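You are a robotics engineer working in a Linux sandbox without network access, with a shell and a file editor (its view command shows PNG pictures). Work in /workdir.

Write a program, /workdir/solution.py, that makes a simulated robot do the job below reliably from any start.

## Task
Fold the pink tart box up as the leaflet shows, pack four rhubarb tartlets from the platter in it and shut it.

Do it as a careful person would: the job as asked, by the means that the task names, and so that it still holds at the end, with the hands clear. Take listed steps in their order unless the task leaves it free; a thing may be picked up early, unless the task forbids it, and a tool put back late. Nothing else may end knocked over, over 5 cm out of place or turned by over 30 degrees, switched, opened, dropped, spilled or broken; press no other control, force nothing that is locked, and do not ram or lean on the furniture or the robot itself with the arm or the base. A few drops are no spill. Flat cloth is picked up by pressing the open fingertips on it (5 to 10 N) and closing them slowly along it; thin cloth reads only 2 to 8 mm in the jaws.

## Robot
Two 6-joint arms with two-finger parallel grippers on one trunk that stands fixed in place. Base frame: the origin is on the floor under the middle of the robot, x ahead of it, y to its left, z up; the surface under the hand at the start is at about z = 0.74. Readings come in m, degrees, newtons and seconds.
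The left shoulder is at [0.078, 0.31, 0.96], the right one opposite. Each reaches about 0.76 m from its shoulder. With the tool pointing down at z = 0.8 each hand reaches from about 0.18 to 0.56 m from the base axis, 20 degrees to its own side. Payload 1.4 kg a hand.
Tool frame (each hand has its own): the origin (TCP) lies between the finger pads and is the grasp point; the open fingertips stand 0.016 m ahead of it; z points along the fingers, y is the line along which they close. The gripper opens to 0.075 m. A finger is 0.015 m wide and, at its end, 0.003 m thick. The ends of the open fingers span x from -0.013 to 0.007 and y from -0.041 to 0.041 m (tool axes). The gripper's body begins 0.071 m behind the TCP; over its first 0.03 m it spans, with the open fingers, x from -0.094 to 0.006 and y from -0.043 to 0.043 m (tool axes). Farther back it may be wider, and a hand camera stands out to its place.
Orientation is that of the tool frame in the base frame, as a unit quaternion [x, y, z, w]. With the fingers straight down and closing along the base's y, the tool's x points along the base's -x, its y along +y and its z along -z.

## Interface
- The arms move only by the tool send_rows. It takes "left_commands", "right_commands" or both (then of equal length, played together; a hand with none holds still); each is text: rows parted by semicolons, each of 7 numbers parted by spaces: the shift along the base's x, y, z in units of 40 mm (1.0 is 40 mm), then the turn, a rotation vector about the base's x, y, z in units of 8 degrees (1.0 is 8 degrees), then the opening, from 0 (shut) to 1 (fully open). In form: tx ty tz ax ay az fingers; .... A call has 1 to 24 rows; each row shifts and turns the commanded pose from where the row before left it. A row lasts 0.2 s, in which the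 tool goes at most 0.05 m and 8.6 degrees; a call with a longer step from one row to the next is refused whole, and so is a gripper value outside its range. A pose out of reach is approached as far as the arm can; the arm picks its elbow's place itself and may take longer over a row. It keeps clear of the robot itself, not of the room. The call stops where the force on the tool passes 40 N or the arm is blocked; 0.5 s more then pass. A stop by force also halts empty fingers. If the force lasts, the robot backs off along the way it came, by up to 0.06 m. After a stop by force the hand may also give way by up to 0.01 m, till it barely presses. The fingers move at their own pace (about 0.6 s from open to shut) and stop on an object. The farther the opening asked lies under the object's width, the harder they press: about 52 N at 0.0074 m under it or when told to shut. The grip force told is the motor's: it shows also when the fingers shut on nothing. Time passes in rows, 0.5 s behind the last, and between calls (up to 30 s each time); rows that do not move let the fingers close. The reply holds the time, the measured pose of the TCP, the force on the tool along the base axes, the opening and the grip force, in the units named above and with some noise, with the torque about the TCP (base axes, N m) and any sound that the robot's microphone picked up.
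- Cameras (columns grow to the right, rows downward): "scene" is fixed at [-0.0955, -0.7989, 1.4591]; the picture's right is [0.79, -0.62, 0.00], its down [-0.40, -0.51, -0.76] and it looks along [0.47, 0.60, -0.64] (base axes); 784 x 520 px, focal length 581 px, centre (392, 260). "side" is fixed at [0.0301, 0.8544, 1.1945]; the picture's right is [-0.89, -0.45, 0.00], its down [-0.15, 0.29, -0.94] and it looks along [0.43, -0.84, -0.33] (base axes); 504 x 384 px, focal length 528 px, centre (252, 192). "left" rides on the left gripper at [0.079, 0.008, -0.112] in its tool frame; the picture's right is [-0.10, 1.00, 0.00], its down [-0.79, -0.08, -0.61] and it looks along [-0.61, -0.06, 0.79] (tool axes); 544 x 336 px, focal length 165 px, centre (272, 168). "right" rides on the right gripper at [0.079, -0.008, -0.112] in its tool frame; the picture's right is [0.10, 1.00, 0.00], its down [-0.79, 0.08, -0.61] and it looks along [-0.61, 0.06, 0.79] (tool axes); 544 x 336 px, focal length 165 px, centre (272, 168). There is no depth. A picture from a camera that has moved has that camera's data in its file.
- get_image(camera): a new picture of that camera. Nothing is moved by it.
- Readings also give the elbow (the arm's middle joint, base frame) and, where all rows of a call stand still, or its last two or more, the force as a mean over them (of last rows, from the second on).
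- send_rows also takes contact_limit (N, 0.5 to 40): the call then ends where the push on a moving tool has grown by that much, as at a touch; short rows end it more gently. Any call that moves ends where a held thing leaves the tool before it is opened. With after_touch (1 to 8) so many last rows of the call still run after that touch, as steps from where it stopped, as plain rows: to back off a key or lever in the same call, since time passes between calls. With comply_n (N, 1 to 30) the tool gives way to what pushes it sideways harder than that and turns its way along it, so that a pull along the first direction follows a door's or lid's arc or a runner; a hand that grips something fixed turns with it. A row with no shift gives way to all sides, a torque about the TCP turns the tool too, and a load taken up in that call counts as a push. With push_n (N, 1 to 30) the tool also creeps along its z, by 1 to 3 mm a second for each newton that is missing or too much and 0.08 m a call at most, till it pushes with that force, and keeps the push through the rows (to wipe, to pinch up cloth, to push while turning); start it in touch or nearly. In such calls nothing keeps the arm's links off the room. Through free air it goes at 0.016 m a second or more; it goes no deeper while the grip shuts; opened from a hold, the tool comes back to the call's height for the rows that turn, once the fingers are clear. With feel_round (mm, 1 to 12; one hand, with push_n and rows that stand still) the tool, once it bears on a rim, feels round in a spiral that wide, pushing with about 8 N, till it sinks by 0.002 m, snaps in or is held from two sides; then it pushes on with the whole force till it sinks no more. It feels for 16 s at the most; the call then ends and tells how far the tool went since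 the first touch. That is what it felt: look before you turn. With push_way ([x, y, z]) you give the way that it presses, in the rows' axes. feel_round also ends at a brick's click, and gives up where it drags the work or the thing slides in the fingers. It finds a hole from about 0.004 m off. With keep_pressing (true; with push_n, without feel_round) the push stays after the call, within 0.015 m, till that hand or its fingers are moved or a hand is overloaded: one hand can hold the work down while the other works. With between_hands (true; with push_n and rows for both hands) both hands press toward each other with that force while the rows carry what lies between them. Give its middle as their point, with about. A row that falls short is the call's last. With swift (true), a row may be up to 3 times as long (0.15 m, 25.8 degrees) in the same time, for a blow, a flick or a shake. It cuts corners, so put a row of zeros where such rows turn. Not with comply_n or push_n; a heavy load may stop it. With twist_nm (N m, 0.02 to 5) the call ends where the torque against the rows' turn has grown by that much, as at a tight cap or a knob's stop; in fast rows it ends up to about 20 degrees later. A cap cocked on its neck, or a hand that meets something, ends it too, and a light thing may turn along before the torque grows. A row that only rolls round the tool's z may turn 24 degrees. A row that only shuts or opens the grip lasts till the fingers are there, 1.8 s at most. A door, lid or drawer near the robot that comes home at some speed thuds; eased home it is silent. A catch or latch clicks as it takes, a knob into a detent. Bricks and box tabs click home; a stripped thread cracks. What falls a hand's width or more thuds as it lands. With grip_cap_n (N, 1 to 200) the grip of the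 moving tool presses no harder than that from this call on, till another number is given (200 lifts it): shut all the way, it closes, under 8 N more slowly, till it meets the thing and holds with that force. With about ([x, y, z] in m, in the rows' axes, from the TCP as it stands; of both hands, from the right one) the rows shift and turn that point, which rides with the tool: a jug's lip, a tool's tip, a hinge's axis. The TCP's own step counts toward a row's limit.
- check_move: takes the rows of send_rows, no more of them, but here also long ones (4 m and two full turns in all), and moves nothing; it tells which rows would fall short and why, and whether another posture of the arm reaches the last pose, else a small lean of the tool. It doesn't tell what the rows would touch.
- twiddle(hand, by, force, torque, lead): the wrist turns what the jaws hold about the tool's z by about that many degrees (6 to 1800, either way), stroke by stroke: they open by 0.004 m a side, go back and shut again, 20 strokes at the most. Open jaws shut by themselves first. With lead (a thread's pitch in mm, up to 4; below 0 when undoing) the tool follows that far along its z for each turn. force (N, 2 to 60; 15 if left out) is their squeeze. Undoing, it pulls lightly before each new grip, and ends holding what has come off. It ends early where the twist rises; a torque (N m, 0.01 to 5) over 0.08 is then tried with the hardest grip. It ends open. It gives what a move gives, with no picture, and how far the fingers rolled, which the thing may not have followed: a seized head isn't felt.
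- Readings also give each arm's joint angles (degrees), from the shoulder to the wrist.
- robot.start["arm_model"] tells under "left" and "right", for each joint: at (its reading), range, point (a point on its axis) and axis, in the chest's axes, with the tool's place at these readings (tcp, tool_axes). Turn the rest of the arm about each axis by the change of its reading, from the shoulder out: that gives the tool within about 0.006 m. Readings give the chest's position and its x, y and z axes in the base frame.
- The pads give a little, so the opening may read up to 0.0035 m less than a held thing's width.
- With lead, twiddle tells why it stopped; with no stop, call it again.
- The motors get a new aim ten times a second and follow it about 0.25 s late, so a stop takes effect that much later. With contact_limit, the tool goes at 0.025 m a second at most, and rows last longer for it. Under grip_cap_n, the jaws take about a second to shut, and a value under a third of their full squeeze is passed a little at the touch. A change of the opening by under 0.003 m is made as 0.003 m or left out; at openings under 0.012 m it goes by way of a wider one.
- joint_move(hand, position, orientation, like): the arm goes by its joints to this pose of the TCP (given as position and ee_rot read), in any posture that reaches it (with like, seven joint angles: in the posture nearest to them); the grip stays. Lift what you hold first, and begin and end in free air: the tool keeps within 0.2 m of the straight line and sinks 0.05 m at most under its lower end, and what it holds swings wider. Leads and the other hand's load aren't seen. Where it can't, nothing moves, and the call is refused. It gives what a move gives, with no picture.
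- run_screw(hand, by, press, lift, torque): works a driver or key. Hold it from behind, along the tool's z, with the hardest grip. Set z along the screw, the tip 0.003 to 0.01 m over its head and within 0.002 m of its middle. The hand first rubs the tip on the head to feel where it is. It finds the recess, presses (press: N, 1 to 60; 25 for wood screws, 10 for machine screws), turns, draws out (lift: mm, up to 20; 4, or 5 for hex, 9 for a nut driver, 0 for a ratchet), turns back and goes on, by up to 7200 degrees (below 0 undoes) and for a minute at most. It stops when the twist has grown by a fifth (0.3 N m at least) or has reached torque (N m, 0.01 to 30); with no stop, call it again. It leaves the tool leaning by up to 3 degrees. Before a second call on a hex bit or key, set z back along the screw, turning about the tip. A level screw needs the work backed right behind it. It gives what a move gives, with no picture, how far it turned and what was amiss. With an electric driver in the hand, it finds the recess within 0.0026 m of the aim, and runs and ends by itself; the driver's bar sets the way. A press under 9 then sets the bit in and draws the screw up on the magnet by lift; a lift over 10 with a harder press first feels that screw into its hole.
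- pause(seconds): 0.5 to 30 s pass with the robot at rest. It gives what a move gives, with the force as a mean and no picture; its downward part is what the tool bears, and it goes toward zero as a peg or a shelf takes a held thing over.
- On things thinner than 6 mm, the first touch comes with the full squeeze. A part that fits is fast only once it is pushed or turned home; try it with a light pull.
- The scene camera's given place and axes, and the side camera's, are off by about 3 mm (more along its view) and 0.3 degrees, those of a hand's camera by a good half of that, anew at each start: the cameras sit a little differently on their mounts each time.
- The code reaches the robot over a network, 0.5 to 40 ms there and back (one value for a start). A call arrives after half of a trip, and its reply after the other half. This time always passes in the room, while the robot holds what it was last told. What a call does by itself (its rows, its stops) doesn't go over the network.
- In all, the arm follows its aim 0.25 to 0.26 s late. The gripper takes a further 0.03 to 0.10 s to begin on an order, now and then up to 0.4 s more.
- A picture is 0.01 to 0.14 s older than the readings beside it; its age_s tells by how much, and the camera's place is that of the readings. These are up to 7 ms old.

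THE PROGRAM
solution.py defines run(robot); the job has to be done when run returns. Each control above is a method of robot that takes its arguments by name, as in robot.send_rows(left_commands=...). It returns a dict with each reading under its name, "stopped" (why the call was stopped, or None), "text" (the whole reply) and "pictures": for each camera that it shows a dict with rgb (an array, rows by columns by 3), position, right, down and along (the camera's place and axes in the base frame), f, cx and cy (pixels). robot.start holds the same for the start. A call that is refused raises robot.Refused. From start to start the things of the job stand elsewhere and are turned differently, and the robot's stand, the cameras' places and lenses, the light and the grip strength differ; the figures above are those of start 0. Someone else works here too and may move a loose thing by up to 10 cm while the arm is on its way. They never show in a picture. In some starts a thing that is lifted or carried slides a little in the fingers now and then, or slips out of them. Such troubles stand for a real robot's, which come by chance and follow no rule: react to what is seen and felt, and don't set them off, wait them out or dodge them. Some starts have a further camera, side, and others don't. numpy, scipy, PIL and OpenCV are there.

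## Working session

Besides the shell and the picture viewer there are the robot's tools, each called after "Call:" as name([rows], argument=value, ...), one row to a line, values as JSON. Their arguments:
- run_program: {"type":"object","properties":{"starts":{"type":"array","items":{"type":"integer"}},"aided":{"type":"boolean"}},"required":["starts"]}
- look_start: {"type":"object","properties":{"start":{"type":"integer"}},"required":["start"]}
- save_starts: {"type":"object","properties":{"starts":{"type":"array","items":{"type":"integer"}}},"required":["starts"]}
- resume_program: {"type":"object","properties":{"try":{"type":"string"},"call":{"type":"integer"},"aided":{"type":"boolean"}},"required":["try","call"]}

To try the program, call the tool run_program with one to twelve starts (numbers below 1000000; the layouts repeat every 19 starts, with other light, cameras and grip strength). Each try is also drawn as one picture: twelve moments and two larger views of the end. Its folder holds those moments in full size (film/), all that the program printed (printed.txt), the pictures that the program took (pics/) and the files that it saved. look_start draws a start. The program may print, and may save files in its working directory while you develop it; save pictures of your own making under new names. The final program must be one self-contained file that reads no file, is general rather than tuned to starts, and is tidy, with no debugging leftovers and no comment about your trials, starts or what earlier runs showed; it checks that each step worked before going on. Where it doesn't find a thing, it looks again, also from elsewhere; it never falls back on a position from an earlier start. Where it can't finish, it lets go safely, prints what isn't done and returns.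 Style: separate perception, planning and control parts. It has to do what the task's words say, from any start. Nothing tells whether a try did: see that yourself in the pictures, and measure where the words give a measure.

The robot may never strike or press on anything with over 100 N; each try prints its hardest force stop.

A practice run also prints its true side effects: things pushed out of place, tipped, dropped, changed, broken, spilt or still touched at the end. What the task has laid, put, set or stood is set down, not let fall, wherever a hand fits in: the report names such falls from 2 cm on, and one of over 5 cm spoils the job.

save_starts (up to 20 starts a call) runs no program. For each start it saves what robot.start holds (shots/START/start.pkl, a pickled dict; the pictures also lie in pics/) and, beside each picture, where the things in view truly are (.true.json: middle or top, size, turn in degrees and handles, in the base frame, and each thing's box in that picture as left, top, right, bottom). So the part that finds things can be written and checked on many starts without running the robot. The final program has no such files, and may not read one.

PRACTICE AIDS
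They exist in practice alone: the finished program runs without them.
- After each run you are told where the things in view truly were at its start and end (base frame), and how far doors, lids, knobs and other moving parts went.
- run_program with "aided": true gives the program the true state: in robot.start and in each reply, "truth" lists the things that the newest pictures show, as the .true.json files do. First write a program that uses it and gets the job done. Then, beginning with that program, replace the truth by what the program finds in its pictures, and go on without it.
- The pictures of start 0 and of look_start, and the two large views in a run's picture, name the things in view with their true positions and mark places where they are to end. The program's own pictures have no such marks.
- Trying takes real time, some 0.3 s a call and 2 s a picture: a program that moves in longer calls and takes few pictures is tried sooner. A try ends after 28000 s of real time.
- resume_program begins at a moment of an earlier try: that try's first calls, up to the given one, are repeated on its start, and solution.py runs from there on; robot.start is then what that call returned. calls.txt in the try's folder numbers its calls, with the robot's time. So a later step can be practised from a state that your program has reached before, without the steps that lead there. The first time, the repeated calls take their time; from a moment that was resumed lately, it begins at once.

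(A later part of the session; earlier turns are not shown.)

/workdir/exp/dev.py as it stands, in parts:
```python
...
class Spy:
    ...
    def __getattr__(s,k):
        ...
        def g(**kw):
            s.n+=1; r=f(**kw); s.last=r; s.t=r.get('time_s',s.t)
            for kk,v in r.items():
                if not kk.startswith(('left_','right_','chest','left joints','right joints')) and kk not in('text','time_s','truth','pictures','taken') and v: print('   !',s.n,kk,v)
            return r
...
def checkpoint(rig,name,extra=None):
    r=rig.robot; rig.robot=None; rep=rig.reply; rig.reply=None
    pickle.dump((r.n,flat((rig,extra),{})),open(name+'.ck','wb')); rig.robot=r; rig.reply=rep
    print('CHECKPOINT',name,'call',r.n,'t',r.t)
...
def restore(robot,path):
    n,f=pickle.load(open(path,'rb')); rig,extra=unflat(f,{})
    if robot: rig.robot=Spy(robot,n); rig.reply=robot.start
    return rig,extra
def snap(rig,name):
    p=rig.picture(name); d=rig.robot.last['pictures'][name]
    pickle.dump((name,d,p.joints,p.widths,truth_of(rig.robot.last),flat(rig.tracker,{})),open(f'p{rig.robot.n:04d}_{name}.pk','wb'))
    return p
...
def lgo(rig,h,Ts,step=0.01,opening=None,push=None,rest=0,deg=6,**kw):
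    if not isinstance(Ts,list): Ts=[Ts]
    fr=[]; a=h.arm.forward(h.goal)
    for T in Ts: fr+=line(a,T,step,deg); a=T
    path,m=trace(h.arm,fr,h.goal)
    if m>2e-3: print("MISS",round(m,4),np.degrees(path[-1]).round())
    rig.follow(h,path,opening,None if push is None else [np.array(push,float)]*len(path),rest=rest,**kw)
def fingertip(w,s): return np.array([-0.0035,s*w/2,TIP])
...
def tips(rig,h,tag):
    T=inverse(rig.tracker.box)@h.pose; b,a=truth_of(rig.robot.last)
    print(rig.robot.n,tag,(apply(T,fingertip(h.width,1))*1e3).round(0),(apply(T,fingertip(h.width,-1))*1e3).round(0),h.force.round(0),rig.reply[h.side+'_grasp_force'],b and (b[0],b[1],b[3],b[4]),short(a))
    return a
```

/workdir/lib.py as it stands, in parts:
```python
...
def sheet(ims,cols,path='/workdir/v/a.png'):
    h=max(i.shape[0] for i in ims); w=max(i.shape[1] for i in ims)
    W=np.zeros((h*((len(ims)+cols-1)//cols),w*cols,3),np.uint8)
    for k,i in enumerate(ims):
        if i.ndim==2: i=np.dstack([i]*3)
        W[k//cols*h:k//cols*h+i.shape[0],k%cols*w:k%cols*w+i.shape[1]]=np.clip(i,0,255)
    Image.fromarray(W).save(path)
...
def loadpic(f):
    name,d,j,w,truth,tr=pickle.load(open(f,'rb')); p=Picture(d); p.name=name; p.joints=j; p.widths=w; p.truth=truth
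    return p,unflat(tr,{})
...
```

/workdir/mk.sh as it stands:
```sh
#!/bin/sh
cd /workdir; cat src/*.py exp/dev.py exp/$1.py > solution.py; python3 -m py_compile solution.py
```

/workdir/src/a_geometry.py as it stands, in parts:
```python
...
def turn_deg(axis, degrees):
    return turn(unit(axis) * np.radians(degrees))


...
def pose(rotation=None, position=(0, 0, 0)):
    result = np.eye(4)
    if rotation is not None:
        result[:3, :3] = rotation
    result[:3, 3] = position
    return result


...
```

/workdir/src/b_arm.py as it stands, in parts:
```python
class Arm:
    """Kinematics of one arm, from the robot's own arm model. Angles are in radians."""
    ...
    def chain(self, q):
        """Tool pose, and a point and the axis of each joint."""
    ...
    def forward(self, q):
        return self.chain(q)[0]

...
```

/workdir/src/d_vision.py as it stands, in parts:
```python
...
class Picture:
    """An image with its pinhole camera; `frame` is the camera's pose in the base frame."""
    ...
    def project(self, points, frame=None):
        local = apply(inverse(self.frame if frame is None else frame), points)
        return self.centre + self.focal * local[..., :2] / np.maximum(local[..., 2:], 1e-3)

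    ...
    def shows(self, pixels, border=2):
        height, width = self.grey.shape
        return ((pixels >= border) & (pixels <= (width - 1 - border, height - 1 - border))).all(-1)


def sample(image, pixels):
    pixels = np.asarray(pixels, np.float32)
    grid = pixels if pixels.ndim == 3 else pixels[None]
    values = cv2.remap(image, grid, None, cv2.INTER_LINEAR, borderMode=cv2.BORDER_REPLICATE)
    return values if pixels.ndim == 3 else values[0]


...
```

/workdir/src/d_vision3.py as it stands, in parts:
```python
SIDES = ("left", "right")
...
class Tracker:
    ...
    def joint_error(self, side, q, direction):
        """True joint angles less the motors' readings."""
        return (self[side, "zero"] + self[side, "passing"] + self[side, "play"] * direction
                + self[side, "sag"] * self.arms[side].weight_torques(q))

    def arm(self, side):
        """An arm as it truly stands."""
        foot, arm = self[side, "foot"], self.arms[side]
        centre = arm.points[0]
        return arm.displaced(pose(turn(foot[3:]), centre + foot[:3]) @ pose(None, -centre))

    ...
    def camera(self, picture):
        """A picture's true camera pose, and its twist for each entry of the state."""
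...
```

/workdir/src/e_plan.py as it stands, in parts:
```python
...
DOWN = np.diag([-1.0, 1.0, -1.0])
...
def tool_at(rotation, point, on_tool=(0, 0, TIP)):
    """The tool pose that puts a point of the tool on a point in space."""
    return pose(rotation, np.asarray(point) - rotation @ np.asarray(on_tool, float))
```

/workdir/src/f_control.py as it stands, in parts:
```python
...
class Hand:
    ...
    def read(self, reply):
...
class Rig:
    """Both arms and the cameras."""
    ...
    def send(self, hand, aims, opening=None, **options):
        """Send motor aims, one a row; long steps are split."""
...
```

Call:
resume_program(try="runs/011_start16", call=15, aided=true)

```text
start 16: the program ran to its end; ended at 76 s after 32 calls; force stops 0; side effects: pie box right side is still touched; picture: runs/016_start16/film.png
truly, at the start (base frame, m): pink tart box middle [0.365, -0.046, 0.741], turned -169.0 degrees; rhubarb tartlet middle [0.386, 0.232, 0.76], turned -79.0 degrees; pink tart box inside top [0.365, -0.047, 0.743], turned -169.0 degrees; rhubarb tartlet middle [0.37, 0.319, 0.76], turned -42.0 degrees; rhubarb tartlet middle [0.294, 0.215, 0.76], turned -5.0 degrees; rhubarb tartlet middle [0.278, 0.302, 0.76], turned 32.0 degrees; pink tart box right front ear middle [0.233, 0.049, 0.741], turned to -0.0 degrees (shut 90.0, open 0.0); pink tart box front wall middle [0.343, 0.069, 0.741], turned to -0.0 degrees (shut 90.0, open 0.0); pink tart box wall top middle [0.338, 0.097, 0.741], turned to -0.0 degrees (shut 90.0, open 0.0); pink tart box inner wall middle [0.333, 0.124, 0.741], turned to 0.0 degrees (shut 90.0, open 0.0); pink tart box right side middle [0.255, -0.066, 0.741], turned to 0.0 degrees (shut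 90.0, open 0.0); platter middle [0.332, 0.267, 0.744], turned 101.0 degrees; pink tart box left front ear middle [0.453, 0.09, 0.741], turned to -0.0 degrees (shut 90.0, open 0.0); pink tart box left side middle [0.474, -0.025, 0.741], turned to 0.0 degrees (shut 90.0, open 0.0); pink tart box right back ear middle [0.276, -0.18, 0.741], turned to 0.0 degrees (shut 90.0, open 0.0); pink tart box back wall middle [0.386, -0.161, 0.741], turned to -0.0 degrees (shut 90.0, open 0.0)
truly, at the end (base frame, m): pink tart box middle [0.369, -0.045, 0.742], turned -170.0 degrees; rhubarb tartlet middle [0.386, 0.232, 0.76], turned -79.0 degrees; pink tart box inside top [0.369, -0.046, 0.743], turned -170.0 degrees; rhubarb tartlet middle [0.37, 0.319, 0.76], turned -42.0 degrees; rhubarb tartlet middle [0.294, 0.215, 0.76], turned -5.0 degrees; rhubarb tartlet middle [0.278, 0.302, 0.76], turned 32.0 degrees; pink tart box right side middle [0.283, -0.06, 0.767], turned to 88.7 degrees (shut 90.0, open 0.0); pink tart box right back ear middle [0.304, -0.175, 0.766], turned to 0.0 degrees (shut 90.0, open 0.0); pink tart box back wall middle [0.39, -0.16, 0.742], turned to -0.0 degrees (shut 90.0, open 0.0); pink tart box right front ear middle [0.262, 0.055, 0.767], turned to 0.0 degrees (shut 90.0, open 0.0); pink tart box front wall middle [0.348, 0.07, 0.742], turned to -0.0 degrees (shut 90.0, open 0.0); pink tart box wall top middle [0.343, 0.098, 0.741], turned to -0.0 degrees (shut 90.0, open 0.0); pink tart box left side middle [0.479, -0.025, 0.742], turned to 0.1 degrees (shut 90.0, open 0.0); pink tart box right lid wing middle [0.31, -0.291, 0.742], turned to 0.0 degrees (shut 90.0, open 0.0); pink tart box lid middle [0.41, -0.269, 0.741], turned to 0.0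 degrees (shut 90.0, open 0.0); pink tart box left back ear middle [0.499, -0.139, 0.742], turned to 0.0 degrees (shut 90.0, open 0.0)
truly, parts that move: pink tart box right front ear turns from 90 (shut) to 0 (open) degrees: -0 at the start, -0 to -0 on the way, 0 at the end; pink tart box front wall turns from 90 (shut) to 0 (open) degrees: -0 at the start, -0 to 0.2 on the way, -0 at the end; pink tart box wall top turns from 90 (shut) to 0 (open) degrees: -0 at the start, -0 to -0 on the way, -0 at the end; pink tart box inner wall turns from 90 (shut) to 0 (open) degrees: 0 at the start, 0 to 0 on the way, 0 at the end; pink tart box right side turns from 90 (shut) to 0 (open) degrees: 0 at the start, 0 to 124.5 on the way, 88.7 at the end; pink tart box left front ear turns from 90 (shut) to 0 (open) degrees: -0 at the start, -0 to -0 on the way, -0 at the end; pink tart box left side turns from 90 (shut) to 0 (open) degrees: 0 at the start, 0 to 0.1 on the way, 0.1 at the end; pink tart box right back ear turns from 90 (shut) to 0 (open) degrees: 0 at the start, 0 to 0 on the way, 0 at the end
20 closed [-138.  -31.   -1.] [-77. -31.   2.] [-2.  0. 20.] 16.4 (0.359, -0.046, 11.0, 0) N=12
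21 tilt15 [-131.  -28.   14.] [-85. -28.   2.] [-4. -1. 15.] 2.0 (0.364, -0.045, 10.0, 0) N=27
22 tilt30 [-125.  -27.   25.] [-85. -27.   2.] [-4. -1. 16.] 17.1 (0.364, -0.045, 10.0, 0) N=42
23 tilt40 [-119.  -27.   31.] [-84. -26.   2.] [-4. -2. 16.] 16.3 (0.364, -0.045, 10.0, 0) N=52
24 opened [-137.  -26.   51.] [-83. -26.   1.] [-3. -0. 18.] 0.1 (0.364, -0.045, 10.0, 0) N=21
27 look ['right'] 0.61 [ 0.3609 -0.0448] 10.0 [0.364, -0.045, 0.742, 10.0, 0] N=21
30 w0.05 [-138.  -30.    2.] [-88. -30.   3.] [ 0. -0. -1.] 0.1 (0.361, -0.045, 11.0, 0) N=22
31 w0.04 [-127.  -31.    4.] [-87. -31.   5.] [-4. -0.  6.] 0.9 (0.369, -0.045, 11.0, 0) N=25
32 w0.03 [-121.  -31.    9.] [-90. -31.   9.] [-6. -0. 10.] 7.3 (0.372, -0.044, 10.0, 0) N=32
33 w0.02 [-114.  -31.   15.] [-91. -31.  15.] [-6. -0. 15.] 22.4 (0.374, -0.044, 10.0, 0) N=41
34 w0.01 [-105.  -31.   23.] [-91. -31.  23.] [-7.  0. 21.] 31.1 (0.374, -0.044, 10.0, 0) N=56
35 w0.0 [-77. -32.  23.] [-75. -32.  23.] [-5. -0. 18.] 59.1 (0.377, -0.044, 10.0, 0) N=87
CHECKPOINT upright call 35 t 56.1
36 over0 [-77. -32.  23.] [-75. -32.  23.] [ 1.  4. 12.] 59.0 (0.377, -0.044, 10.0, 0) N=86
37 free [-111.  -30.   -0.] [-53. -29.  15.] [1. 1. 3.] 0.0 (0.386, -0.043, 9.0, 0) N=45
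38 free [-112.  -28.    6.] [-52. -28.   7.] [-3. -2.  0.] 0.1 (0.386, -0.043, 9.0, 0) N=45
40 over20 [-73. -28.  10.] [-71. -28.   9.] [ 0. -0.  8.] 58.8 (0.376, -0.042, 10.0, 0) N=106
41 free [-111.  -30.    8.] [-51. -30.   2.] [ 1.  2. -1.] 0.1 (0.39, -0.043, 9.0, 0) N=53
42 free [-118.  -31.    3.] [-59. -31.   2.] [1. 2. 0.] 0.0 (0.389, -0.043, 9.0, 0) N=52
44 over38 [-75. -27.   8.] [-73. -27.   7.] [-1.  0.  6.] 59.3 (0.371, -0.042, 10.0, 0) N=124
45 free [-121.  -27.   29.] [-68. -28.   3.] [0. 2. 4.] 0.0 (0.372, -0.042, 10.0, 0) N=63
46 free [-120.  -31.    4.] [-61. -31.   2.] [ 1.  1. -1.] 0.1 (0.379, -0.044, 10.0, 0) N=63
```

```bash
cd /workdir && cat > exp/e10.py <<'E'
def run(robot):
    rig,_=restore(robot,'/workdir/runs/016_start16/upright.ck'); tr=rig.tracker; L,R=rig.hands['left'],rig.hands['right']
    B=tr.box; F=15
    Rm=lambda a: turn_deg(Y,a)@turn_deg(Z,90)@DOWN   # tool x=-Y, tool y=-X
    at=lambda a,z,x=-0.071,w=0.075,y=-0.03,s=-1: B@tool_at(Rm(a),[x,y,z],fingertip(w,s))
    def free():
        rig.send(R,[R.aim]*3,0.075); tips(rig,R,'free')
    lgo(rig,R,at(0,0.02,-0.078,0.003)); tips(rig,R,'held'); free()
    rig.send(R,[R.aim]*3,0.0); tips(rig,R,'held'); rig.robot.pause(seconds=30); free()
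    for k in range(3): rig.send(R,[R.aim]*3,0.0); free()
    # push over with the outer fingertip
    lgo(rig,R,at(0,0.006,-0.084,0.003)); rig.send(R,[R.aim]*3,0.0)
    lgo(rig,R,at(35,0.003,-0.084,0.003),push=-3*Z,deg=3); tips(rig,R,'over')
    # slide the box toward the right arm's base so that it can be tilted further
    T=R.arm.forward(R.goal); M=pose(None,[-0.0,-0.16,0]); lgo(rig,R,M@T,0.02); B=M@B; tips(rig,R,'slid')
    for a in (45,55,62):
        lgo(rig,R,at(a,0.003,-0.084,0.003),push=-3*Z,deg=3); tips(rig,R,f'over{a}'); print(rig.reply['right_ft_torque'])
    snap(rig,'side'); snap(rig,'scene')
    checkpoint(rig,'over')
    lgo(rig,R,at(0,0.004,-0.084,0.003),deg=5); free(); rig.robot.pause(seconds=30); tips(rig,R,'later')
E
./mk.sh e10
```

```text
(no output)
```

Call:
resume_program(try="runs/016_start16", call=35, aided=true)

```text
start 16: the program ran to its end; ended at 146 s after 23 calls; force stops 1, the hardest at 59 N; side effects: pie box is still touched; picture: runs/017_start16/film.png
truly, at the start (base frame, m): pink tart box middle [0.365, -0.046, 0.741], turned -169.0 degrees; rhubarb tartlet middle [0.386, 0.232, 0.76], turned -79.0 degrees; pink tart box inside top [0.365, -0.047, 0.743], turned -169.0 degrees; rhubarb tartlet middle [0.37, 0.319, 0.76], turned -42.0 degrees; rhubarb tartlet middle [0.294, 0.215, 0.76], turned -5.0 degrees; rhubarb tartlet middle [0.278, 0.302, 0.76], turned 32.0 degrees; pink tart box right front ear middle [0.233, 0.049, 0.741], turned to -0.0 degrees (shut 90.0, open 0.0); pink tart box front wall middle [0.343, 0.069, 0.741], turned to -0.0 degrees (shut 90.0, open 0.0); pink tart box wall top middle [0.338, 0.097, 0.741], turned to -0.0 degrees (shut 90.0, open 0.0); pink tart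 box inner wall middle [0.333, 0.124, 0.741], turned to 0.0 degrees (shut 90.0, open 0.0); pink tart box right side middle [0.255, -0.066, 0.741], turned to 0.0 degrees (shut 90.0, open 0.0); platter middle [0.332, 0.267, 0.744], turned 101.0 degrees; pink tart box left front ear middle [0.453, 0.09, 0.741], turned to -0.0 degrees (shut 90.0, open 0.0); pink tart box left side middle [0.474, -0.025, 0.741], turned to 0.0 degrees (shut 90.0, open 0.0); pink tart box right back ear middle [0.276, -0.18, 0.741], turned to 0.0 degrees (shut 90.0, open 0.0); pink tart box back wall middle [0.386, -0.161, 0.741], turned to -0.0 degrees (shut 90.0, open 0.0)
truly, at the end (base frame, m): pink tart box middle [0.324, -0.206, 0.741], turned -173.0 degrees; rhubarb tartlet middle [0.386, 0.232, 0.76], turned -79.0 degrees; pink tart box inside top [0.324, -0.208, 0.743], turned -173.0 degrees; rhubarb tartlet middle [0.37, 0.319, 0.76], turned -42.0 degrees; rhubarb tartlet middle [0.294, 0.215, 0.76], turned -5.0 degrees; rhubarb tartlet middle [0.278, 0.302, 0.76], turned 32.0 degrees; pink tart box right side middle [0.235, -0.217, 0.766], turned to 82.0 degrees (shut 90.0, open 0.0); pink tart box right back ear middle [0.245, -0.332, 0.766], turned to -7.1 degrees (shut 90.0, open 0.0); pink tart box back wall middle [0.338, -0.322, 0.742], turned to 0.1 degrees (shut 90.0, open 0.0); pink tart box right front ear middle [0.217, -0.101, 0.766], turned to -6.9 degrees (shut 90.0, open 0.0); pink tart box front wall middle [0.31, -0.09, 0.742], turned to 0.5 degrees (shut 90.0, open 0.0); pink tart box left side middle [0.435, -0.193, 0.742], turned to 0.2 degrees (shut 90.0, open 0.0); pink tart box left back ear middle [0.448, -0.308, 0.742], turned to 0.8 degrees (shut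 90.0, open 0.0); pink tart box wall top middle [0.307, -0.062, 0.742], turned to -0.0 degrees (shut 90.0, open 0.0); pink tart box lid middle [0.351, -0.433, 0.742], turned to -0.1 degrees (shut 90.0, open 0.0); pink tart box right lid wing middle [0.25, -0.448, 0.742], turned to 0.1 degrees (shut 90.0, open 0.0)
truly, parts that move: pink tart box right front ear turns from 90 (shut) to 0 (open) degrees: -0 at the start, -23 to -0 on the way, -6.9 at the end; pink tart box front wall turns from 90 (shut) to 0 (open) degrees: -0 at the start, -0 to 0.5 on the way, 0.5 at the end; pink tart box wall top turns from 90 (shut) to 0 (open) degrees: -0 at the start, -0 to -0 on the way, -0 at the end; pink tart box inner wall turns from 90 (shut) to 0 (open) degrees: 0 at the start, 0 to 0 on the way, 0 at the end; pink tart box right side turns from 90 (shut) to 0 (open) degrees: 0 at the start, 0 to 145.2 on the way, 82 at the end; pink tart box left front ear turns from 90 (shut) to 0 (open) degrees: -0 at the start, -0 to -0 on the way, -0 at the end; pink tart box left side turns from 90 (shut) to 0 (open) degrees: 0 at the start, 0 to 0.2 on the way, 0.2 at the end; pink tart box right back ear turns from 90 (shut) to 0 (open) degrees: 0 at the start, -23.3 to 0 on the way, -7.1 at the end
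36 held [-76. -33.  24.] [-74. -33.  24.] [-0.  1.  1.] 59.0 (0.377, -0.045, 10.0, 0) N=87
37 free [-113.  -32.   22.] [-38. -32.  24.] [ 1.  0. -0.] 0.1 (0.393, -0.043, 9.0, 0) N=45
38 held [-59. -27.  40.] [-57. -27.  40.] [-0. -0.  1.] 58.7 (0.397, -0.035, 10.0, 1) N=84 bk=1 FB=1
40 free [-100.  -24.   35.] [-25. -24.  40.] [ 1.  0. -0.] 0.0 (0.407, -0.035, 9.0, 0) N=48
42 free [-101.  -25.   35.] [-26. -25.  40.] [-0. -0.  1.] 0.0 (0.421, -0.032, 9.0, 0) N=46
44 free [-101.  -25.   35.] [-26. -25.  39.] [0. 0. 1.] 0.0 (0.421, -0.032, 9.0, 0) N=46
46 free [-101.  -25.   35.] [-26. -26.  39.] [ 0. -1.  1.] 0.1 (0.422, -0.032, 9.0, 0) N=46
49 over [-63. -31.  31.] [-61. -31.  30.] [ 3. -0. 16.] 59.4 (0.37, -0.04, 10.0, 0) N=120 FB=1
50 slid [-136. -183.   26.] [-135. -183.   25.] [1. 3. 6.] 59.2 (0.319, -0.205, 7.0, 0) N=131 FB=1
51 over45 [-131. -183.   23.] [-130. -183.   22.] [-6. -1.  8.] 58.7 (0.319, -0.205, 7.0, 0) N=140 NF=-4 NB=-4 FB=1
[0.13, -0.3, -0.05]
MISS 0.0091 [ 17.  69.  77.  88.  84. -86.]
52 over55 [-119. -183.   20.] [-118. -183.   18.] [-7. -1. 14.] 59.1 (0.329, -0.203, 8.0, 0) N=145 NF=-15 NB=-15 FB=1
[0.36, -0.6, 0.1]
MISS 0.0603 [ 17.  76.  67.  88.  84. -87.]
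   ! 53 stopped stopped in row 3 (right hand): the force on the tool passed its limit at 59 N (the readings are from after the stop); the commanded pose is now the measured one
   ! 53 stops so far 1, the hardest at 59 N
   ! 53 stopped in row 3 (right hand) the force on the tool passed its limit at 59 N (the readings are from after the stop); the commanded pose is now the measured one
53 over62 [-131. -185.   22.] [-130. -185.   21.] [ 2. -0.  0.] 58.9 (0.319, -0.207, 7.0, 0) N=145 bk=-1 NF=-23 NB=-23 FB=1
[0.31, -0.09, -0.07]
CHECKPOINT over call 55 t 113.0
   ! 56 right hand out of reach, approached as far as the arm can row 1 (row 1: joint 4 at its end (1 is at the shoulder); short by 0.007 m and 5.0 degrees)
   ! 56 stops so far 1, the hardest at 59 N
   ! 57 right hand out of reach, approached as far as the arm can row 1 (row 1: joint 4 at its end (1 is at the shoulder); short by 0.017 m and 4.0 degrees)
   ! 57 stops so far 1, the hardest at 59 N
57 free [-157. -182.   66.] [-118. -186.    3.] [2. 1. 3.] 0.1 (0.324, -0.206, 7.0, 0) N=82 NF=-7 NB=-7 FB=1
   ! 58 stops so far 1, the hardest at 59 N
58 later [-157. -182.   66.] [-118. -186.    3.] [2. 1. 3.] 0.1 (0.324, -0.206, 7.0, 0) N=82 NF=-7 NB=-7 FB=1
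```

```bash
cd /workdir
cat > t10.py <<'E'
from lib import *
for s in (0,16):
  st=pickle.load(open(f'shots/{s}/start.pkl','rb'))
  chest=pose(np.array(st['chest axes']).T,np.round(st['chest position'],3))
  for side in SIDES:
    a=Arm(st['arm_model'][side],chest)
    T,p,ax=a.chain(np.radians([0,0,90,90,90,0]))
    print(s,side); print(np.c_[p,ax]); print(T[:3])
    if s==16: break
E
python3 t10.py
```

```text
0 left
[[ 0.06    0.3     0.9191  0.      0.     -1.    ]
 [ 0.08    0.3     0.96   -0.      1.      0.    ]
 [ 0.08    0.3     1.224  -0.      1.     -0.    ]
 [ 0.3249  0.3     1.284  -0.      1.     -0.    ]
 [ 0.3645  0.3     1.2099  1.      0.     -0.0001]
 [ 0.325   0.3     1.1747 -0.      0.0001  1.    ]]
[[-1.     -0.0001 -0.      0.281 ]
 [-0.0001  1.     -0.0001  0.3   ]
 [ 0.     -0.0001 -1.      1.0437]]
0 right
[[ 0.06   -0.3     0.9191  0.      0.      1.    ]
 [ 0.08   -0.3     0.96    0.      1.      0.    ]
 [ 0.08   -0.3     1.224   0.      1.     -0.    ]
 [ 0.325  -0.3     1.284   0.      1.      0.    ]
 [ 0.3645 -0.3     1.21   -1.      0.      0.    ]
 [ 0.325  -0.3     1.1747 -0.      0.     -1.    ]]
[[-1.     -0.     -0.      0.281 ]
 [-0.      1.      0.     -0.3   ]
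 [ 0.      0.     -1.      1.0437]]
16 left
[[ 0.06    0.3     0.9191  0.      0.     -1.    ]
 [ 0.08    0.2999  0.96    0.0001  1.      0.    ]
 [ 0.08    0.3     1.224   0.0001  1.      0.    ]
 [ 0.325   0.2999  1.284   0.0001  1.     -0.    ]
 [ 0.3645  0.2999  1.21    1.     -0.      0.0001]
 [ 0.325   0.3     1.1747 -0.0001 -0.      1.    ]]
[[-1.      0.0001  0.0001  0.281 ]
 [ 0.0001  1.      0.      0.3   ]
 [-0.0001  0.     -1.      1.0437]]
```

```bash
cd /workdir && cat > t11.py <<'E'
from lib import *
ims=[]
for s in range(19):
    st=pickle.load(open(f'shots/{s}/start.pkl','rb'))
    p=Picture(st['pictures']['scene'])
    xs=np.arange(0.9,0.05,-0.004); ys=np.arange(0.6,-0.85,-0.004)
    P=np.stack(np.broadcast_arrays(xs[:,None],ys[None],0.74),-1)
    px=p.project(P); im=sample(p.rgb,px)*p.shows(px)[...,None]
    im=np.ascontiguousarray(im.astype('u1'))
    for y in (-0.3,0.3):
        c=(int((0.6-y)/0.004),int((0.9-0.06)/0.004))
        for r in (0.25,0.5): cv2.circle(im,c,int(r/0.004),(0,255,0),1)
    cv2.putText(im,str(s),(5,20),0,.7,(255,255,0),2); ims.append(im)
sheet(ims,4)
E
python3 t11.py
```

```text
(no output)
```

View /workdir/v/a.png

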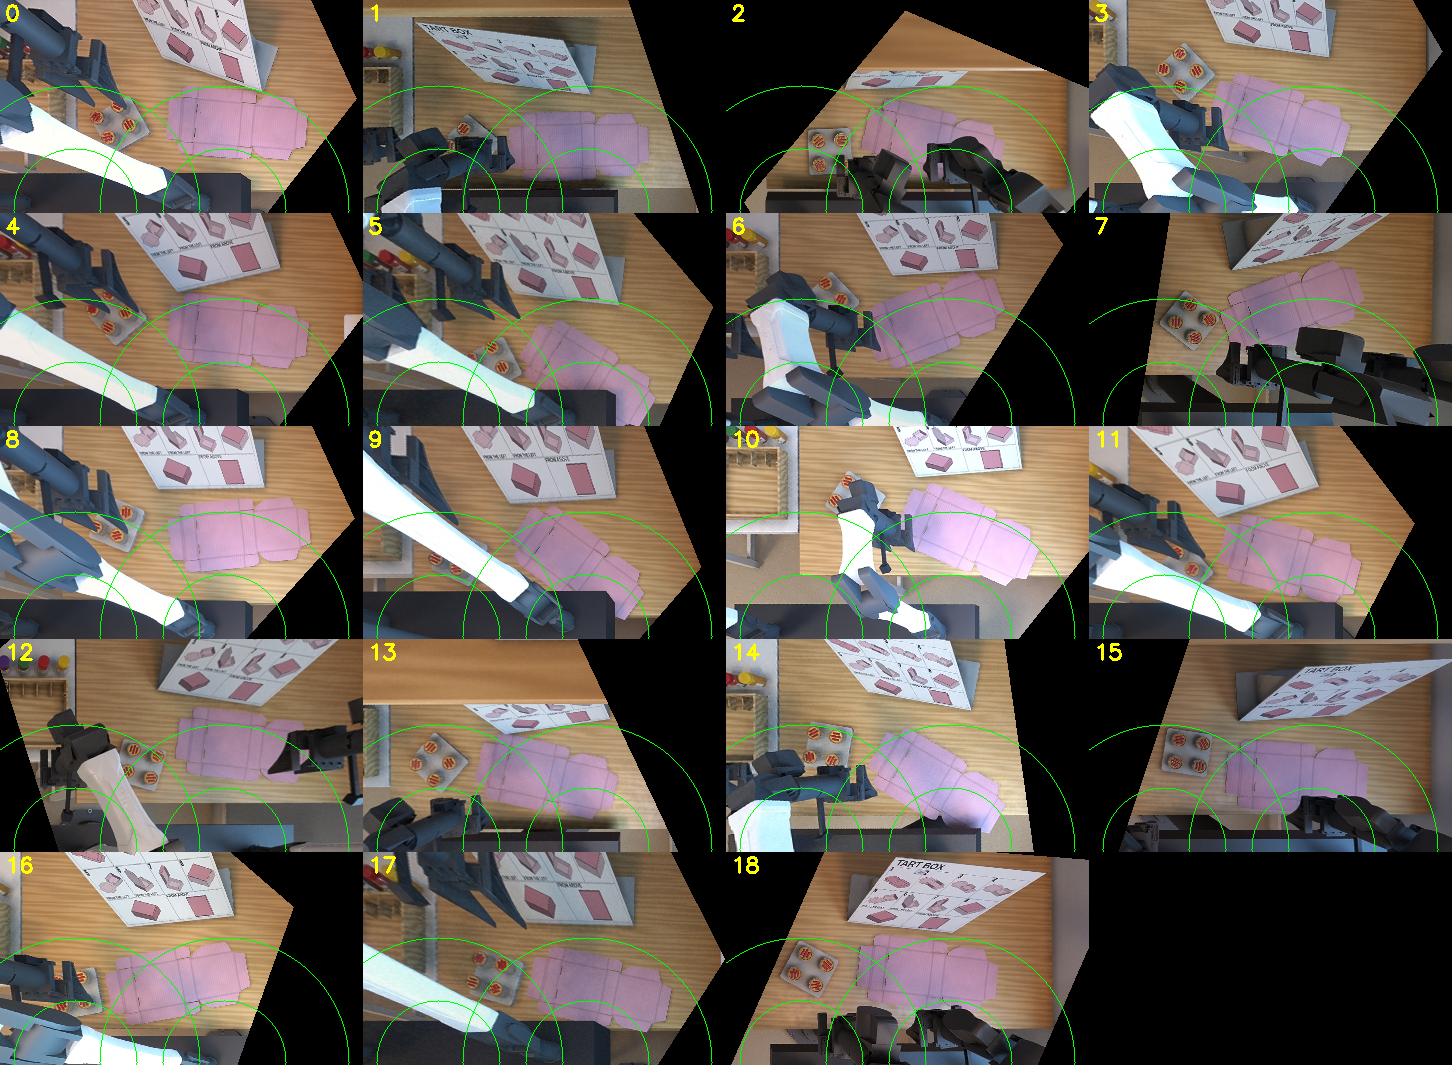

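```bash
cd /workdir && cat > src/a_geometry.py <<'E'
"""Fold the pink tart box, pack four tartlets in it and shut it."""
import copy
import itertools

import cv2
import numpy as np
from scipy.spatial.transform import Rotation

# =====================================================================================
# Geometry and models
# =====================================================================================

X, Y, Z = np.eye(3)


def unit(v):
    v = np.asarray(v, float)
    return v / (np.linalg.norm(v, axis=-1, keepdims=True) + 1e-12)


def length(v):
    return np.linalg.norm(v, axis=-1)


def turn(vector):
    """Rotation matrix of a rotation vector (radians)."""
    return cv2.Rodrigues(np.asarray(vector, float))[0]


def turn_deg(axis, degrees):
    return turn(unit(axis) * np.radians(degrees))


def turn_vector(matrix):
    return Rotation.from_matrix(matrix[:3, :3]).as_rotvec()


def pose(rotation=None, position=(0, 0, 0)):
    result = np.eye(4)
    if rotation is not None:
        result[:3, :3] = rotation
    result[:3, 3] = position
    return result


def inverse(frame):
    return pose(frame[:3, :3].T, -frame[:3, :3].T @ frame[:3, 3])


def apply(frames, points):
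    """Map one point, or rows of points, by a pose or by each of a stack of poses."""
    points = np.asarray(points, float)
    if points.ndim == 1:
        return frames[..., :3, :3] @ points + frames[..., :3, 3]
    return points @ np.swapaxes(frames[..., :3, :3], -1, -2) + frames[..., None, :3, 3]


def shifted(frame, shift):
    return pose(frame[:3, :3], frame[:3, 3] + shift)


def about(point, axis, degrees):
    """The motion that turns about a line; many angles give a stack of motions."""
    (x, y, z), angle = unit(axis), np.radians(degrees)[..., None, None]
    screw = np.array([[0, -z, y, 0], [z, 0, -x, 0], [-y, x, 0, 0], [0, 0, 0, 0]])
    screw[:3, 3] = -screw[:3, :3] @ point
    return np.eye(4) + np.sin(angle) * screw + (1 - np.cos(angle)) * (screw @ screw)


def difference(a, b):
    """Shift and rotation vector that lead from pose a to pose b."""
    return np.r_[b[:3, 3] - a[:3, 3], turn_vector(b[:3, :3] @ a[:3, :3].T)]


def moved(frame, step):
    return pose(turn(step[3:]) @ frame[:3, :3], frame[:3, 3] + step[:3])


def heading(degrees):
    return np.array([np.cos(np.radians(degrees)), np.sin(np.radians(degrees)), 0.0])


E
cat > src/b_arm.py <<'E'
class Arm:
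    """Kinematics of one arm, from the robot's own arm model. Angles are in radians."""
    JOINTS = [0, 1, 3, 4, 5, 6]
    SQUARE = np.radians([0, 0, 90, 90, 90, 0])

    def __init__(self, model, chest):
        self.low, self.high = np.radians(model["range"])[self.JOINTS].T
        self.zero = np.radians(model["at"])[self.JOINTS]
        self.points = apply(chest, model["point"])[self.JOINTS]
        self.axes = unit(np.array(model["axis"])[self.JOINTS] @ chest[:3, :3].T)
        axes = Rotation.from_matrix(np.array(model["tool_axes"]).T).as_matrix()
        self.tool = chest @ pose(axes, model["tcp"])
        self.stand = np.eye(4)
        self.tool, self.points, self.axes = self.chain(self.SQUARE)
        self.zero = self.SQUARE
        self.wrist = np.r_[self.points[5, :2], self.points[4, 2]]

    def displaced(self, motion):
        arm = copy.copy(self)
        arm.stand = motion
        return arm

    def links(self, q):
        """Motion of each link from the square posture; q may be a stack of postures."""
        motions = [self.stand]
        for j in range(6):
            angle = np.degrees(q[..., j] - self.zero[j])
            motions.append(motions[-1] @ about(self.points[j], self.axes[j], angle))
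        return motions[1:]

    def forward(self, q):
        return self.links(q)[5] @ self.tool

    def chain(self, q):
        """Tool pose, and a point and the axis of each joint."""
        links = self.links(q)
        return (links[5] @ self.tool, np.array([apply(m, p) for m, p in zip(links, self.points)]),
                np.array([m[:3, :3] @ a for m, a in zip(links, self.axes)]))

    def jacobian(self, q):
        tool, points, axes = self.chain(q)
        return tool, np.vstack([np.cross(axes, tool[:3, 3] - points).T, axes.T])

    def solve(self, tools):
        """Postures for tool poses, and the degrees left to the nearest limit (< 0: none)."""
        motion = inverse(self.stand) @ tools @ inverse(self.tool)
        foot, shoulder, elbow, knuckle = self.points[:4]
        wrist = apply(motion, self.wrist) - foot
        azimuth = np.arctan2(wrist[..., 1], wrist[..., 0])
        m = about(foot, Z, -np.degrees(azimuth)) @ motion
        pitch = np.arctan2(m[..., 0, 2], m[..., 2, 2])
        sway = -np.arcsin(np.clip(m[..., 1, 2], -1, 1))
        roll = np.arctan2(m[..., 1, 0], m[..., 1, 1])
        upper, fore, last = length([elbow - shoulder, knuckle - elbow, self.wrist - knuckle])
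        out = length(wrist[..., :2]) + last * np.sin(pitch) - (shoulder - foot)[0]
        up = wrist[..., 2] + last * np.cos(pitch) - (shoulder - foot)[2]
        span, rise = np.hypot(out, up), np.arctan2(up, out)
        first, second = (np.arccos(np.clip((a * a + span ** 2 - b * b) / (2 * a * span), -1, 1))
                         for a, b in ((upper, fore), (fore, upper)))
        lean = np.pi / 2 - rise - first
        dip = second - rise + np.arcsin((knuckle - elbow)[2] / fore)
        q = self.SQUARE + np.stack([azimuth * self.axes[0, 2], lean, dip - lean, pitch - dip,
                                    sway * self.axes[4, 0], roll * self.axes[5, 2]], -1)
        stretch = first + second - 0.2 - 10 * np.maximum(0, span - upper - fore)
        return q, np.degrees(np.minimum(np.minimum(q - self.low, self.high - q).min(-1), stretch))

    def weight_torques(self, q):
        """Rough torque (N m) of the arm's own weight on each joint."""
        tool, points, axes = self.chain(q)
        centres = [points[0], points[1:3].mean(0), points[2:4].mean(0), points[4],
                   points[5] - 0.03 * tool[:3, 2], points[5] + 0.05 * tool[:3, 2]]
        weights = np.array([0, 14, 10, 4.5, 4, 8.0])
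        levers = [weights[j:] @ (centres[j:] - points[j]) for j in range(6)]
        return (axes * np.cross(levers, -Z)).sum(1)

    def balls(self, q, width):
        """Centres and radii of balls that cover the arm and its gripper."""
        links = self.links(q)
        shoulder, elbow, knuckle = self.points[1:4]
        crook = elbow + (0.05, 0, 0.055)
        parts = [(1, beads(shoulder, elbow, 0.05, 0.05, 6)),
                 (2, beads(crook, knuckle, 0.045, 0.04, 6)),
                 (3, beads(self.wrist - 0.01 * X, self.wrist + 0.055 * X, 0.038, 0.038, 3))]
        parts = [(apply(links[j], b[:, :3]), b[:, 3]) for j, b in parts]
        local = GRIPPER[:, :3] + np.multiply.outer(width, np.outer(FINGER_SIDE, Y / 2))
        parts.append((apply(links[5] @ self.tool, local), GRIPPER[:, 3]))
        return np.concatenate([c for c, _ in parts], -2), np.concatenate([r for _, r in parts])


def beads(start, end, first_radius, last_radius, count):
    return np.linspace([*start, first_radius], [*end, last_radius], count)


def gripper_balls():
    """The shut gripper as balls in the tool frame, and the finger (-1, 0, 1) of each."""
    body = np.vstack(
        [beads((-0.044, 0, -0.135), (-0.044, 0, -0.11), 0.033, 0.033, 2),
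         beads((0.0, 0, -0.128), (0.055, 0, -0.123), 0.014, 0.014, 3),
         [(0.088, 0, -0.124, 0.03)]]
        + [beads((x, -0.034, -0.074), (x, 0.034, -0.074), 0.018, 0.018, 3)
           for x in (-0.081, -0.044, -0.008)])
    finger = np.vstack(
        [beads((0.0, 0.002, 0.0145), (-0.007, 0.002, 0.0145), 0.002, 0.002, 2),
         beads((-0.001, 0.003, 0.006), (-0.004, 0.012, -0.044), 0.004, 0.012, 5),
         beads((-0.013, 0.003, 0.006), (-0.05, 0.011, -0.042), 0.004, 0.011, 5),
         [(-0.083, 0.014, -0.06, 0.013)]])
    balls = np.vstack([body, finger, finger * (1, -1, 1, 1)])
    return balls, np.repeat([0, 1, -1], [len(body), len(finger), len(finger)])


GRIPPER, FINGER_SIDE = gripper_balls()
FULL_OPEN = 0.075
TIP = 0.016

E
cat > t12.py <<'E'
from lib import *
st=pickle.load(open('shots/16/start.pkl','rb'))
class Rb: start=st
rig=Rig(Rb); tr=rig.tracker; tr.state,tr.covariance=pickle.load(open('cal16.pkl','rb'))
ims=[]
for f in ['runs/017_start16/p0054_side.pk','runs/017_start16/p0055_scene.pk','runs/008_start16/p0027_side.pk','runs/008_start16/p0026_left.pk']:
    p,_=loadpic(f); sc=900/p.rgb.shape[1]
    im=cv2.resize((255*(p.rgb/255)**.65).astype('u1'),None,fx=sc,fy=sc,interpolation=cv2.INTER_CUBIC); cam=tr.camera(p)[0]
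    for s in SIDES:
        if s==p.name: continue
        q,d=p.joints[s]; c,r=tr.arm(s).balls(q+tr.joint_error(s,q,d),p.widths[s])
        for px,z,rr in zip(p.project(c,cam),apply(inverse(cam),c)[:,2],r):
            if z>.05: cv2.circle(im,tuple(np.round(px*sc).astype(int)),int(rr*p.focal/z*sc),(0,255,0),1)
    ims.append(im[:600])
sheet(ims,2)
a=tr.arm('left'); q=np.random.uniform([-1,0,.5,-1,.3,-2],[1,1,2,1,2.8,2],(1000,6)); q2,m=a.solve(a.forward(q)); print(np.percentile(np.abs(q2-q).max(1),[50,90,99]))
print(np.percentile(length((a.forward(q2)-a.forward(q))[:,:3,3]),[50,99]))
E
python3 t12.py
```

```text
[0.0003 0.0008 6.2826]
[0.0001 0.0001]
```

View /workdir/v/a.png

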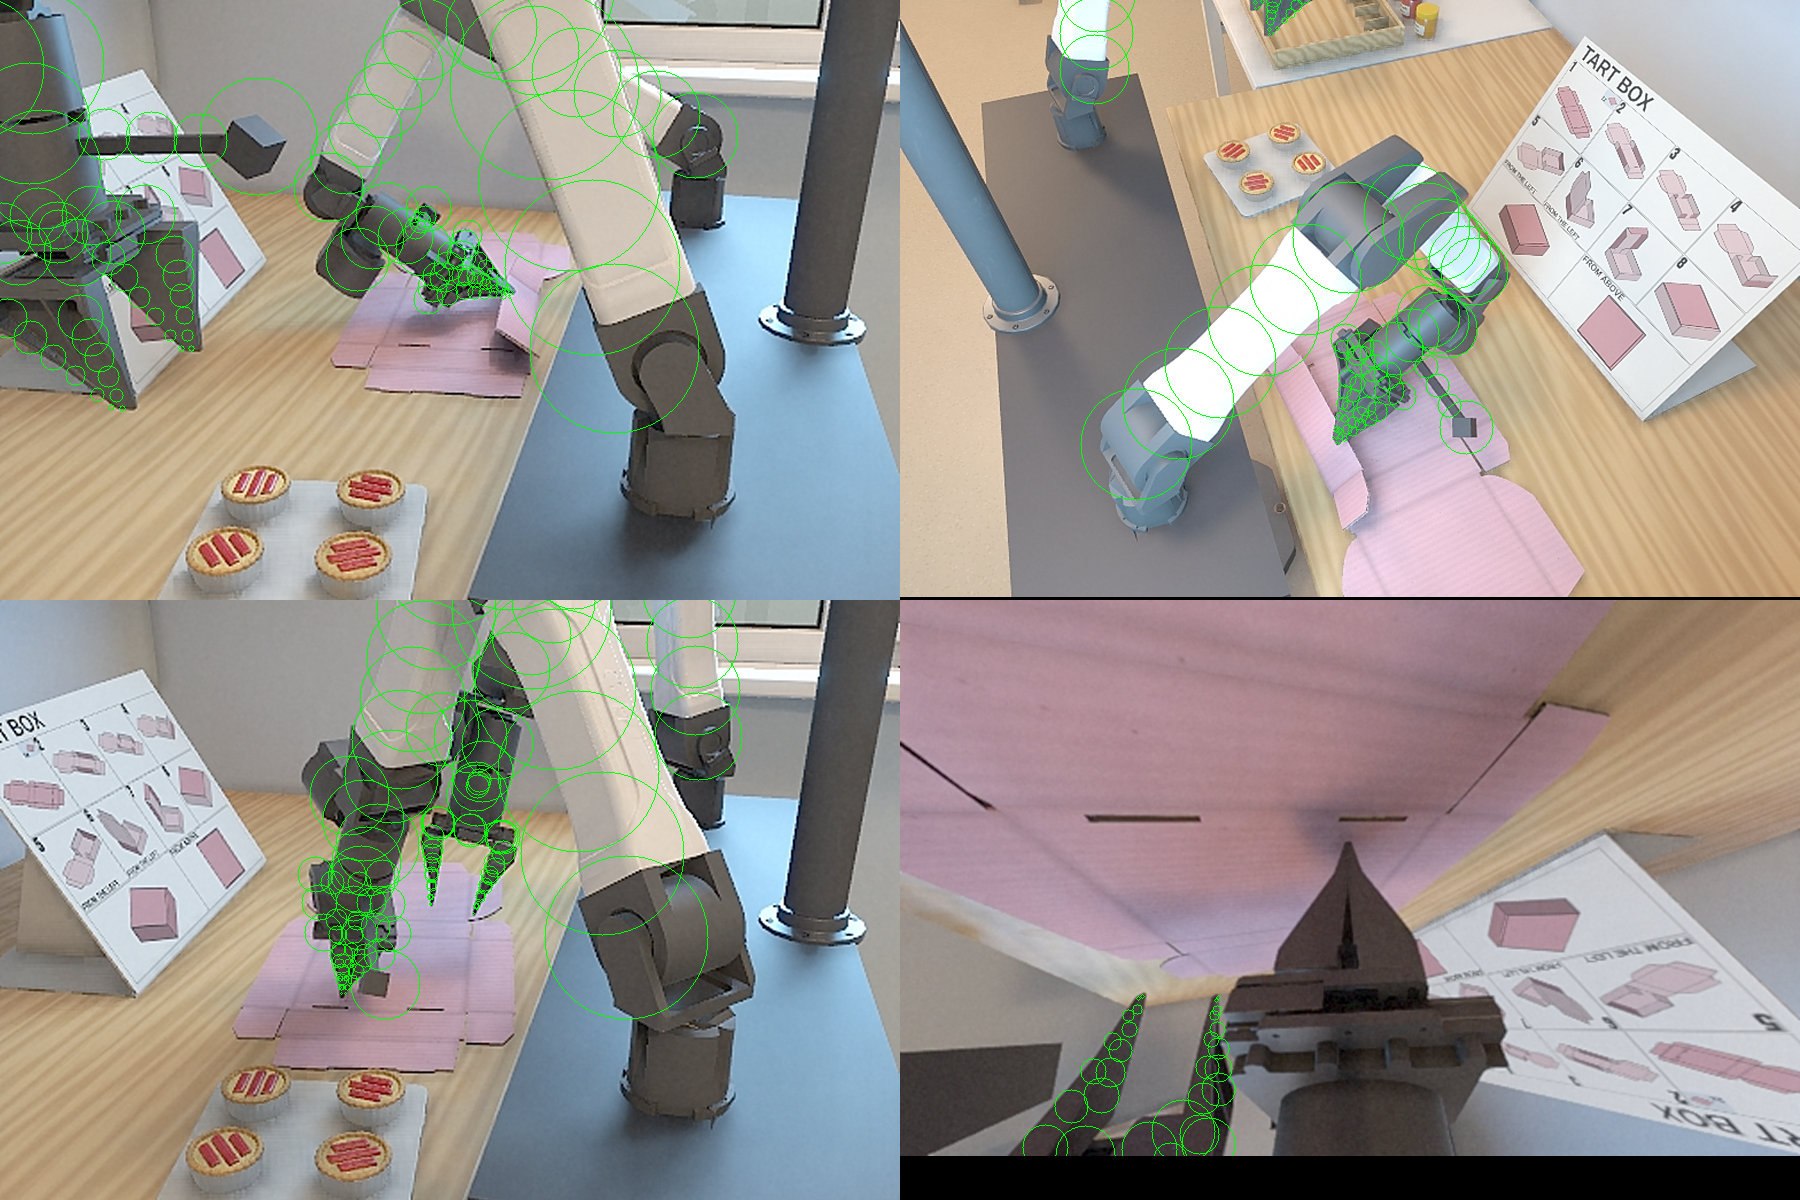

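```bash
cd /workdir && python3 - <<'E'
s=open('src/b_arm.py').read()
s=s.replace("(3, beads(self.wrist - 0.01 * X, self.wrist + 0.055 * X, 0.038, 0.038, 3))]","(3, beads(self.wrist - 0.01 * X, motor, 0.038, 0.038, 3)),\n                 (3, beads(knuckle, motor + 0.03 * Z, 0.03, 0.03, 2))]")
s=s.replace("crook = elbow + (0.05, 0, 0.055)","crook, motor = elbow + (0.05, 0, 0.055), self.wrist + 0.06 * X")
s=s.replace("(0.088, 0, -0.124, 0.03)","(0.085, 0, -0.12, 0.024)")
s=s.replace("shoulder, elbow, 0.05, 0.05, 6","shoulder, elbow, 0.05, 0.055, 6")
open('src/b_arm.py','w').write(s)
E
cat > src/e_plan.py <<'E'
DOWN = np.diag([-1.0, 1.0, -1.0])


def joint_path(arm, start, end, speed=1.0):
    """A smooth line in joint space, one posture a row."""
    frames = arm.forward(np.linspace(start, end, 6))
    steps = np.array([difference(a, b) for a, b in zip(frames, frames[1:])])
    rows = 5 * max(length(steps[:, :3]).max() / 0.04, length(steps[:, 3:]).max() / 0.13) / speed
    pace = np.cumsum([0.5] + [1.0] * int(rows) + [0.5, 0.2])
    return [start + (end - start) * t for t in pace / pace[-1]]


def line(start, end, step=0.01, degrees=6.0):
    """Tool poses on a straight line, without the first."""
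    change = difference(start, end)
    count = 1 + int(max(length(change[:3]) / step, np.degrees(length(change[3:])) / degrees))
    return [moved(start, change * (i + 1) / count) for i in range(count)]


def tool_at(rotation, point, on_tool=(0, 0, TIP)):
    """The tool pose that puts a point of the tool on a point in space."""
    return pose(rotation, np.asarray(point) - rotation @ np.asarray(on_tool, float))


E
cat > exp/e11.py <<'E'
import re
def run(robot):
    rig=Rig(Spy(robot)); L,R=rig.hands['left'],rig.hands['right']; rng=np.random.default_rng(0)
    def go(h,T): rig.send(h,joint_path(h.model,h.aim,h.model.solve(T)[0]),0.05)
    go(R,pose(DOWN,[0.38,-0.4,0.9]))
    go(L,pose(turn_deg([-.8,-.6,0],45)@turn_deg(Z,-55)@DOWN,[0.38,-0.1,0.8]))
    cl,rl=L.model.balls(L.motors,0.05)
    row=lambda a,b:' '.join(f'{v:.4f}' for v in [*difference(a,b)[:3]/.04,*np.degrees(difference(a,b)[3:])/8,.667])
    for k in range(70):
        Rm=turn([*rng.normal(0,.45,2),0])@turn_deg(Z,rng.uniform(-100,100))@DOWN
        body=k%2
        A=pose(Rm,[0.38,rng.uniform(-.5,-.3) if body else -.38,rng.uniform(.76,.82)]); way=np.array([-.25,0,0]) if body else np.array([rng.uniform(-.1,.1),.35,0])
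        if R.model.solve(A)[1]<3: continue
        r=robot.check_move(right_commands=row(R.model.forward(R.aim),A)+';'+';'.join([row(A,shifted(A,way/10))]*10))
        if k<3: print(r['text'][:400])
        m=re.search(r'row (\d+)[^;]*?would meet ([^;]*); short by ([\d.]+) m and ([\d.]+)',r['text'])
        if not m or int(m[1])<2: continue
        T=shifted(A,way*(int(m[1])-1)/10-unit(way)*float(m[3])); q,mg=R.model.solve(T); c,rr=R.model.balls(q,.05)
        if mg<0: continue
        if 'other' in m[2]:
            d=length(c[:,None]-cl)-rr[:,None]-rl; print('arm',round(d.min()*1e3),*np.unravel_index(d.argmin(),d.shape),m[4],end=' | ')
        else:
            d=length(np.maximum(np.abs(c[6:]-(0,0,.87))-(.15,.45,.03),0))-rr[6:]; i=d.argmin()+6; print('body',round(d.min()*1e3),i,c[i].round(2),m[4],end=' | ')
E
./mk.sh e11
```

```text
(no output)
```

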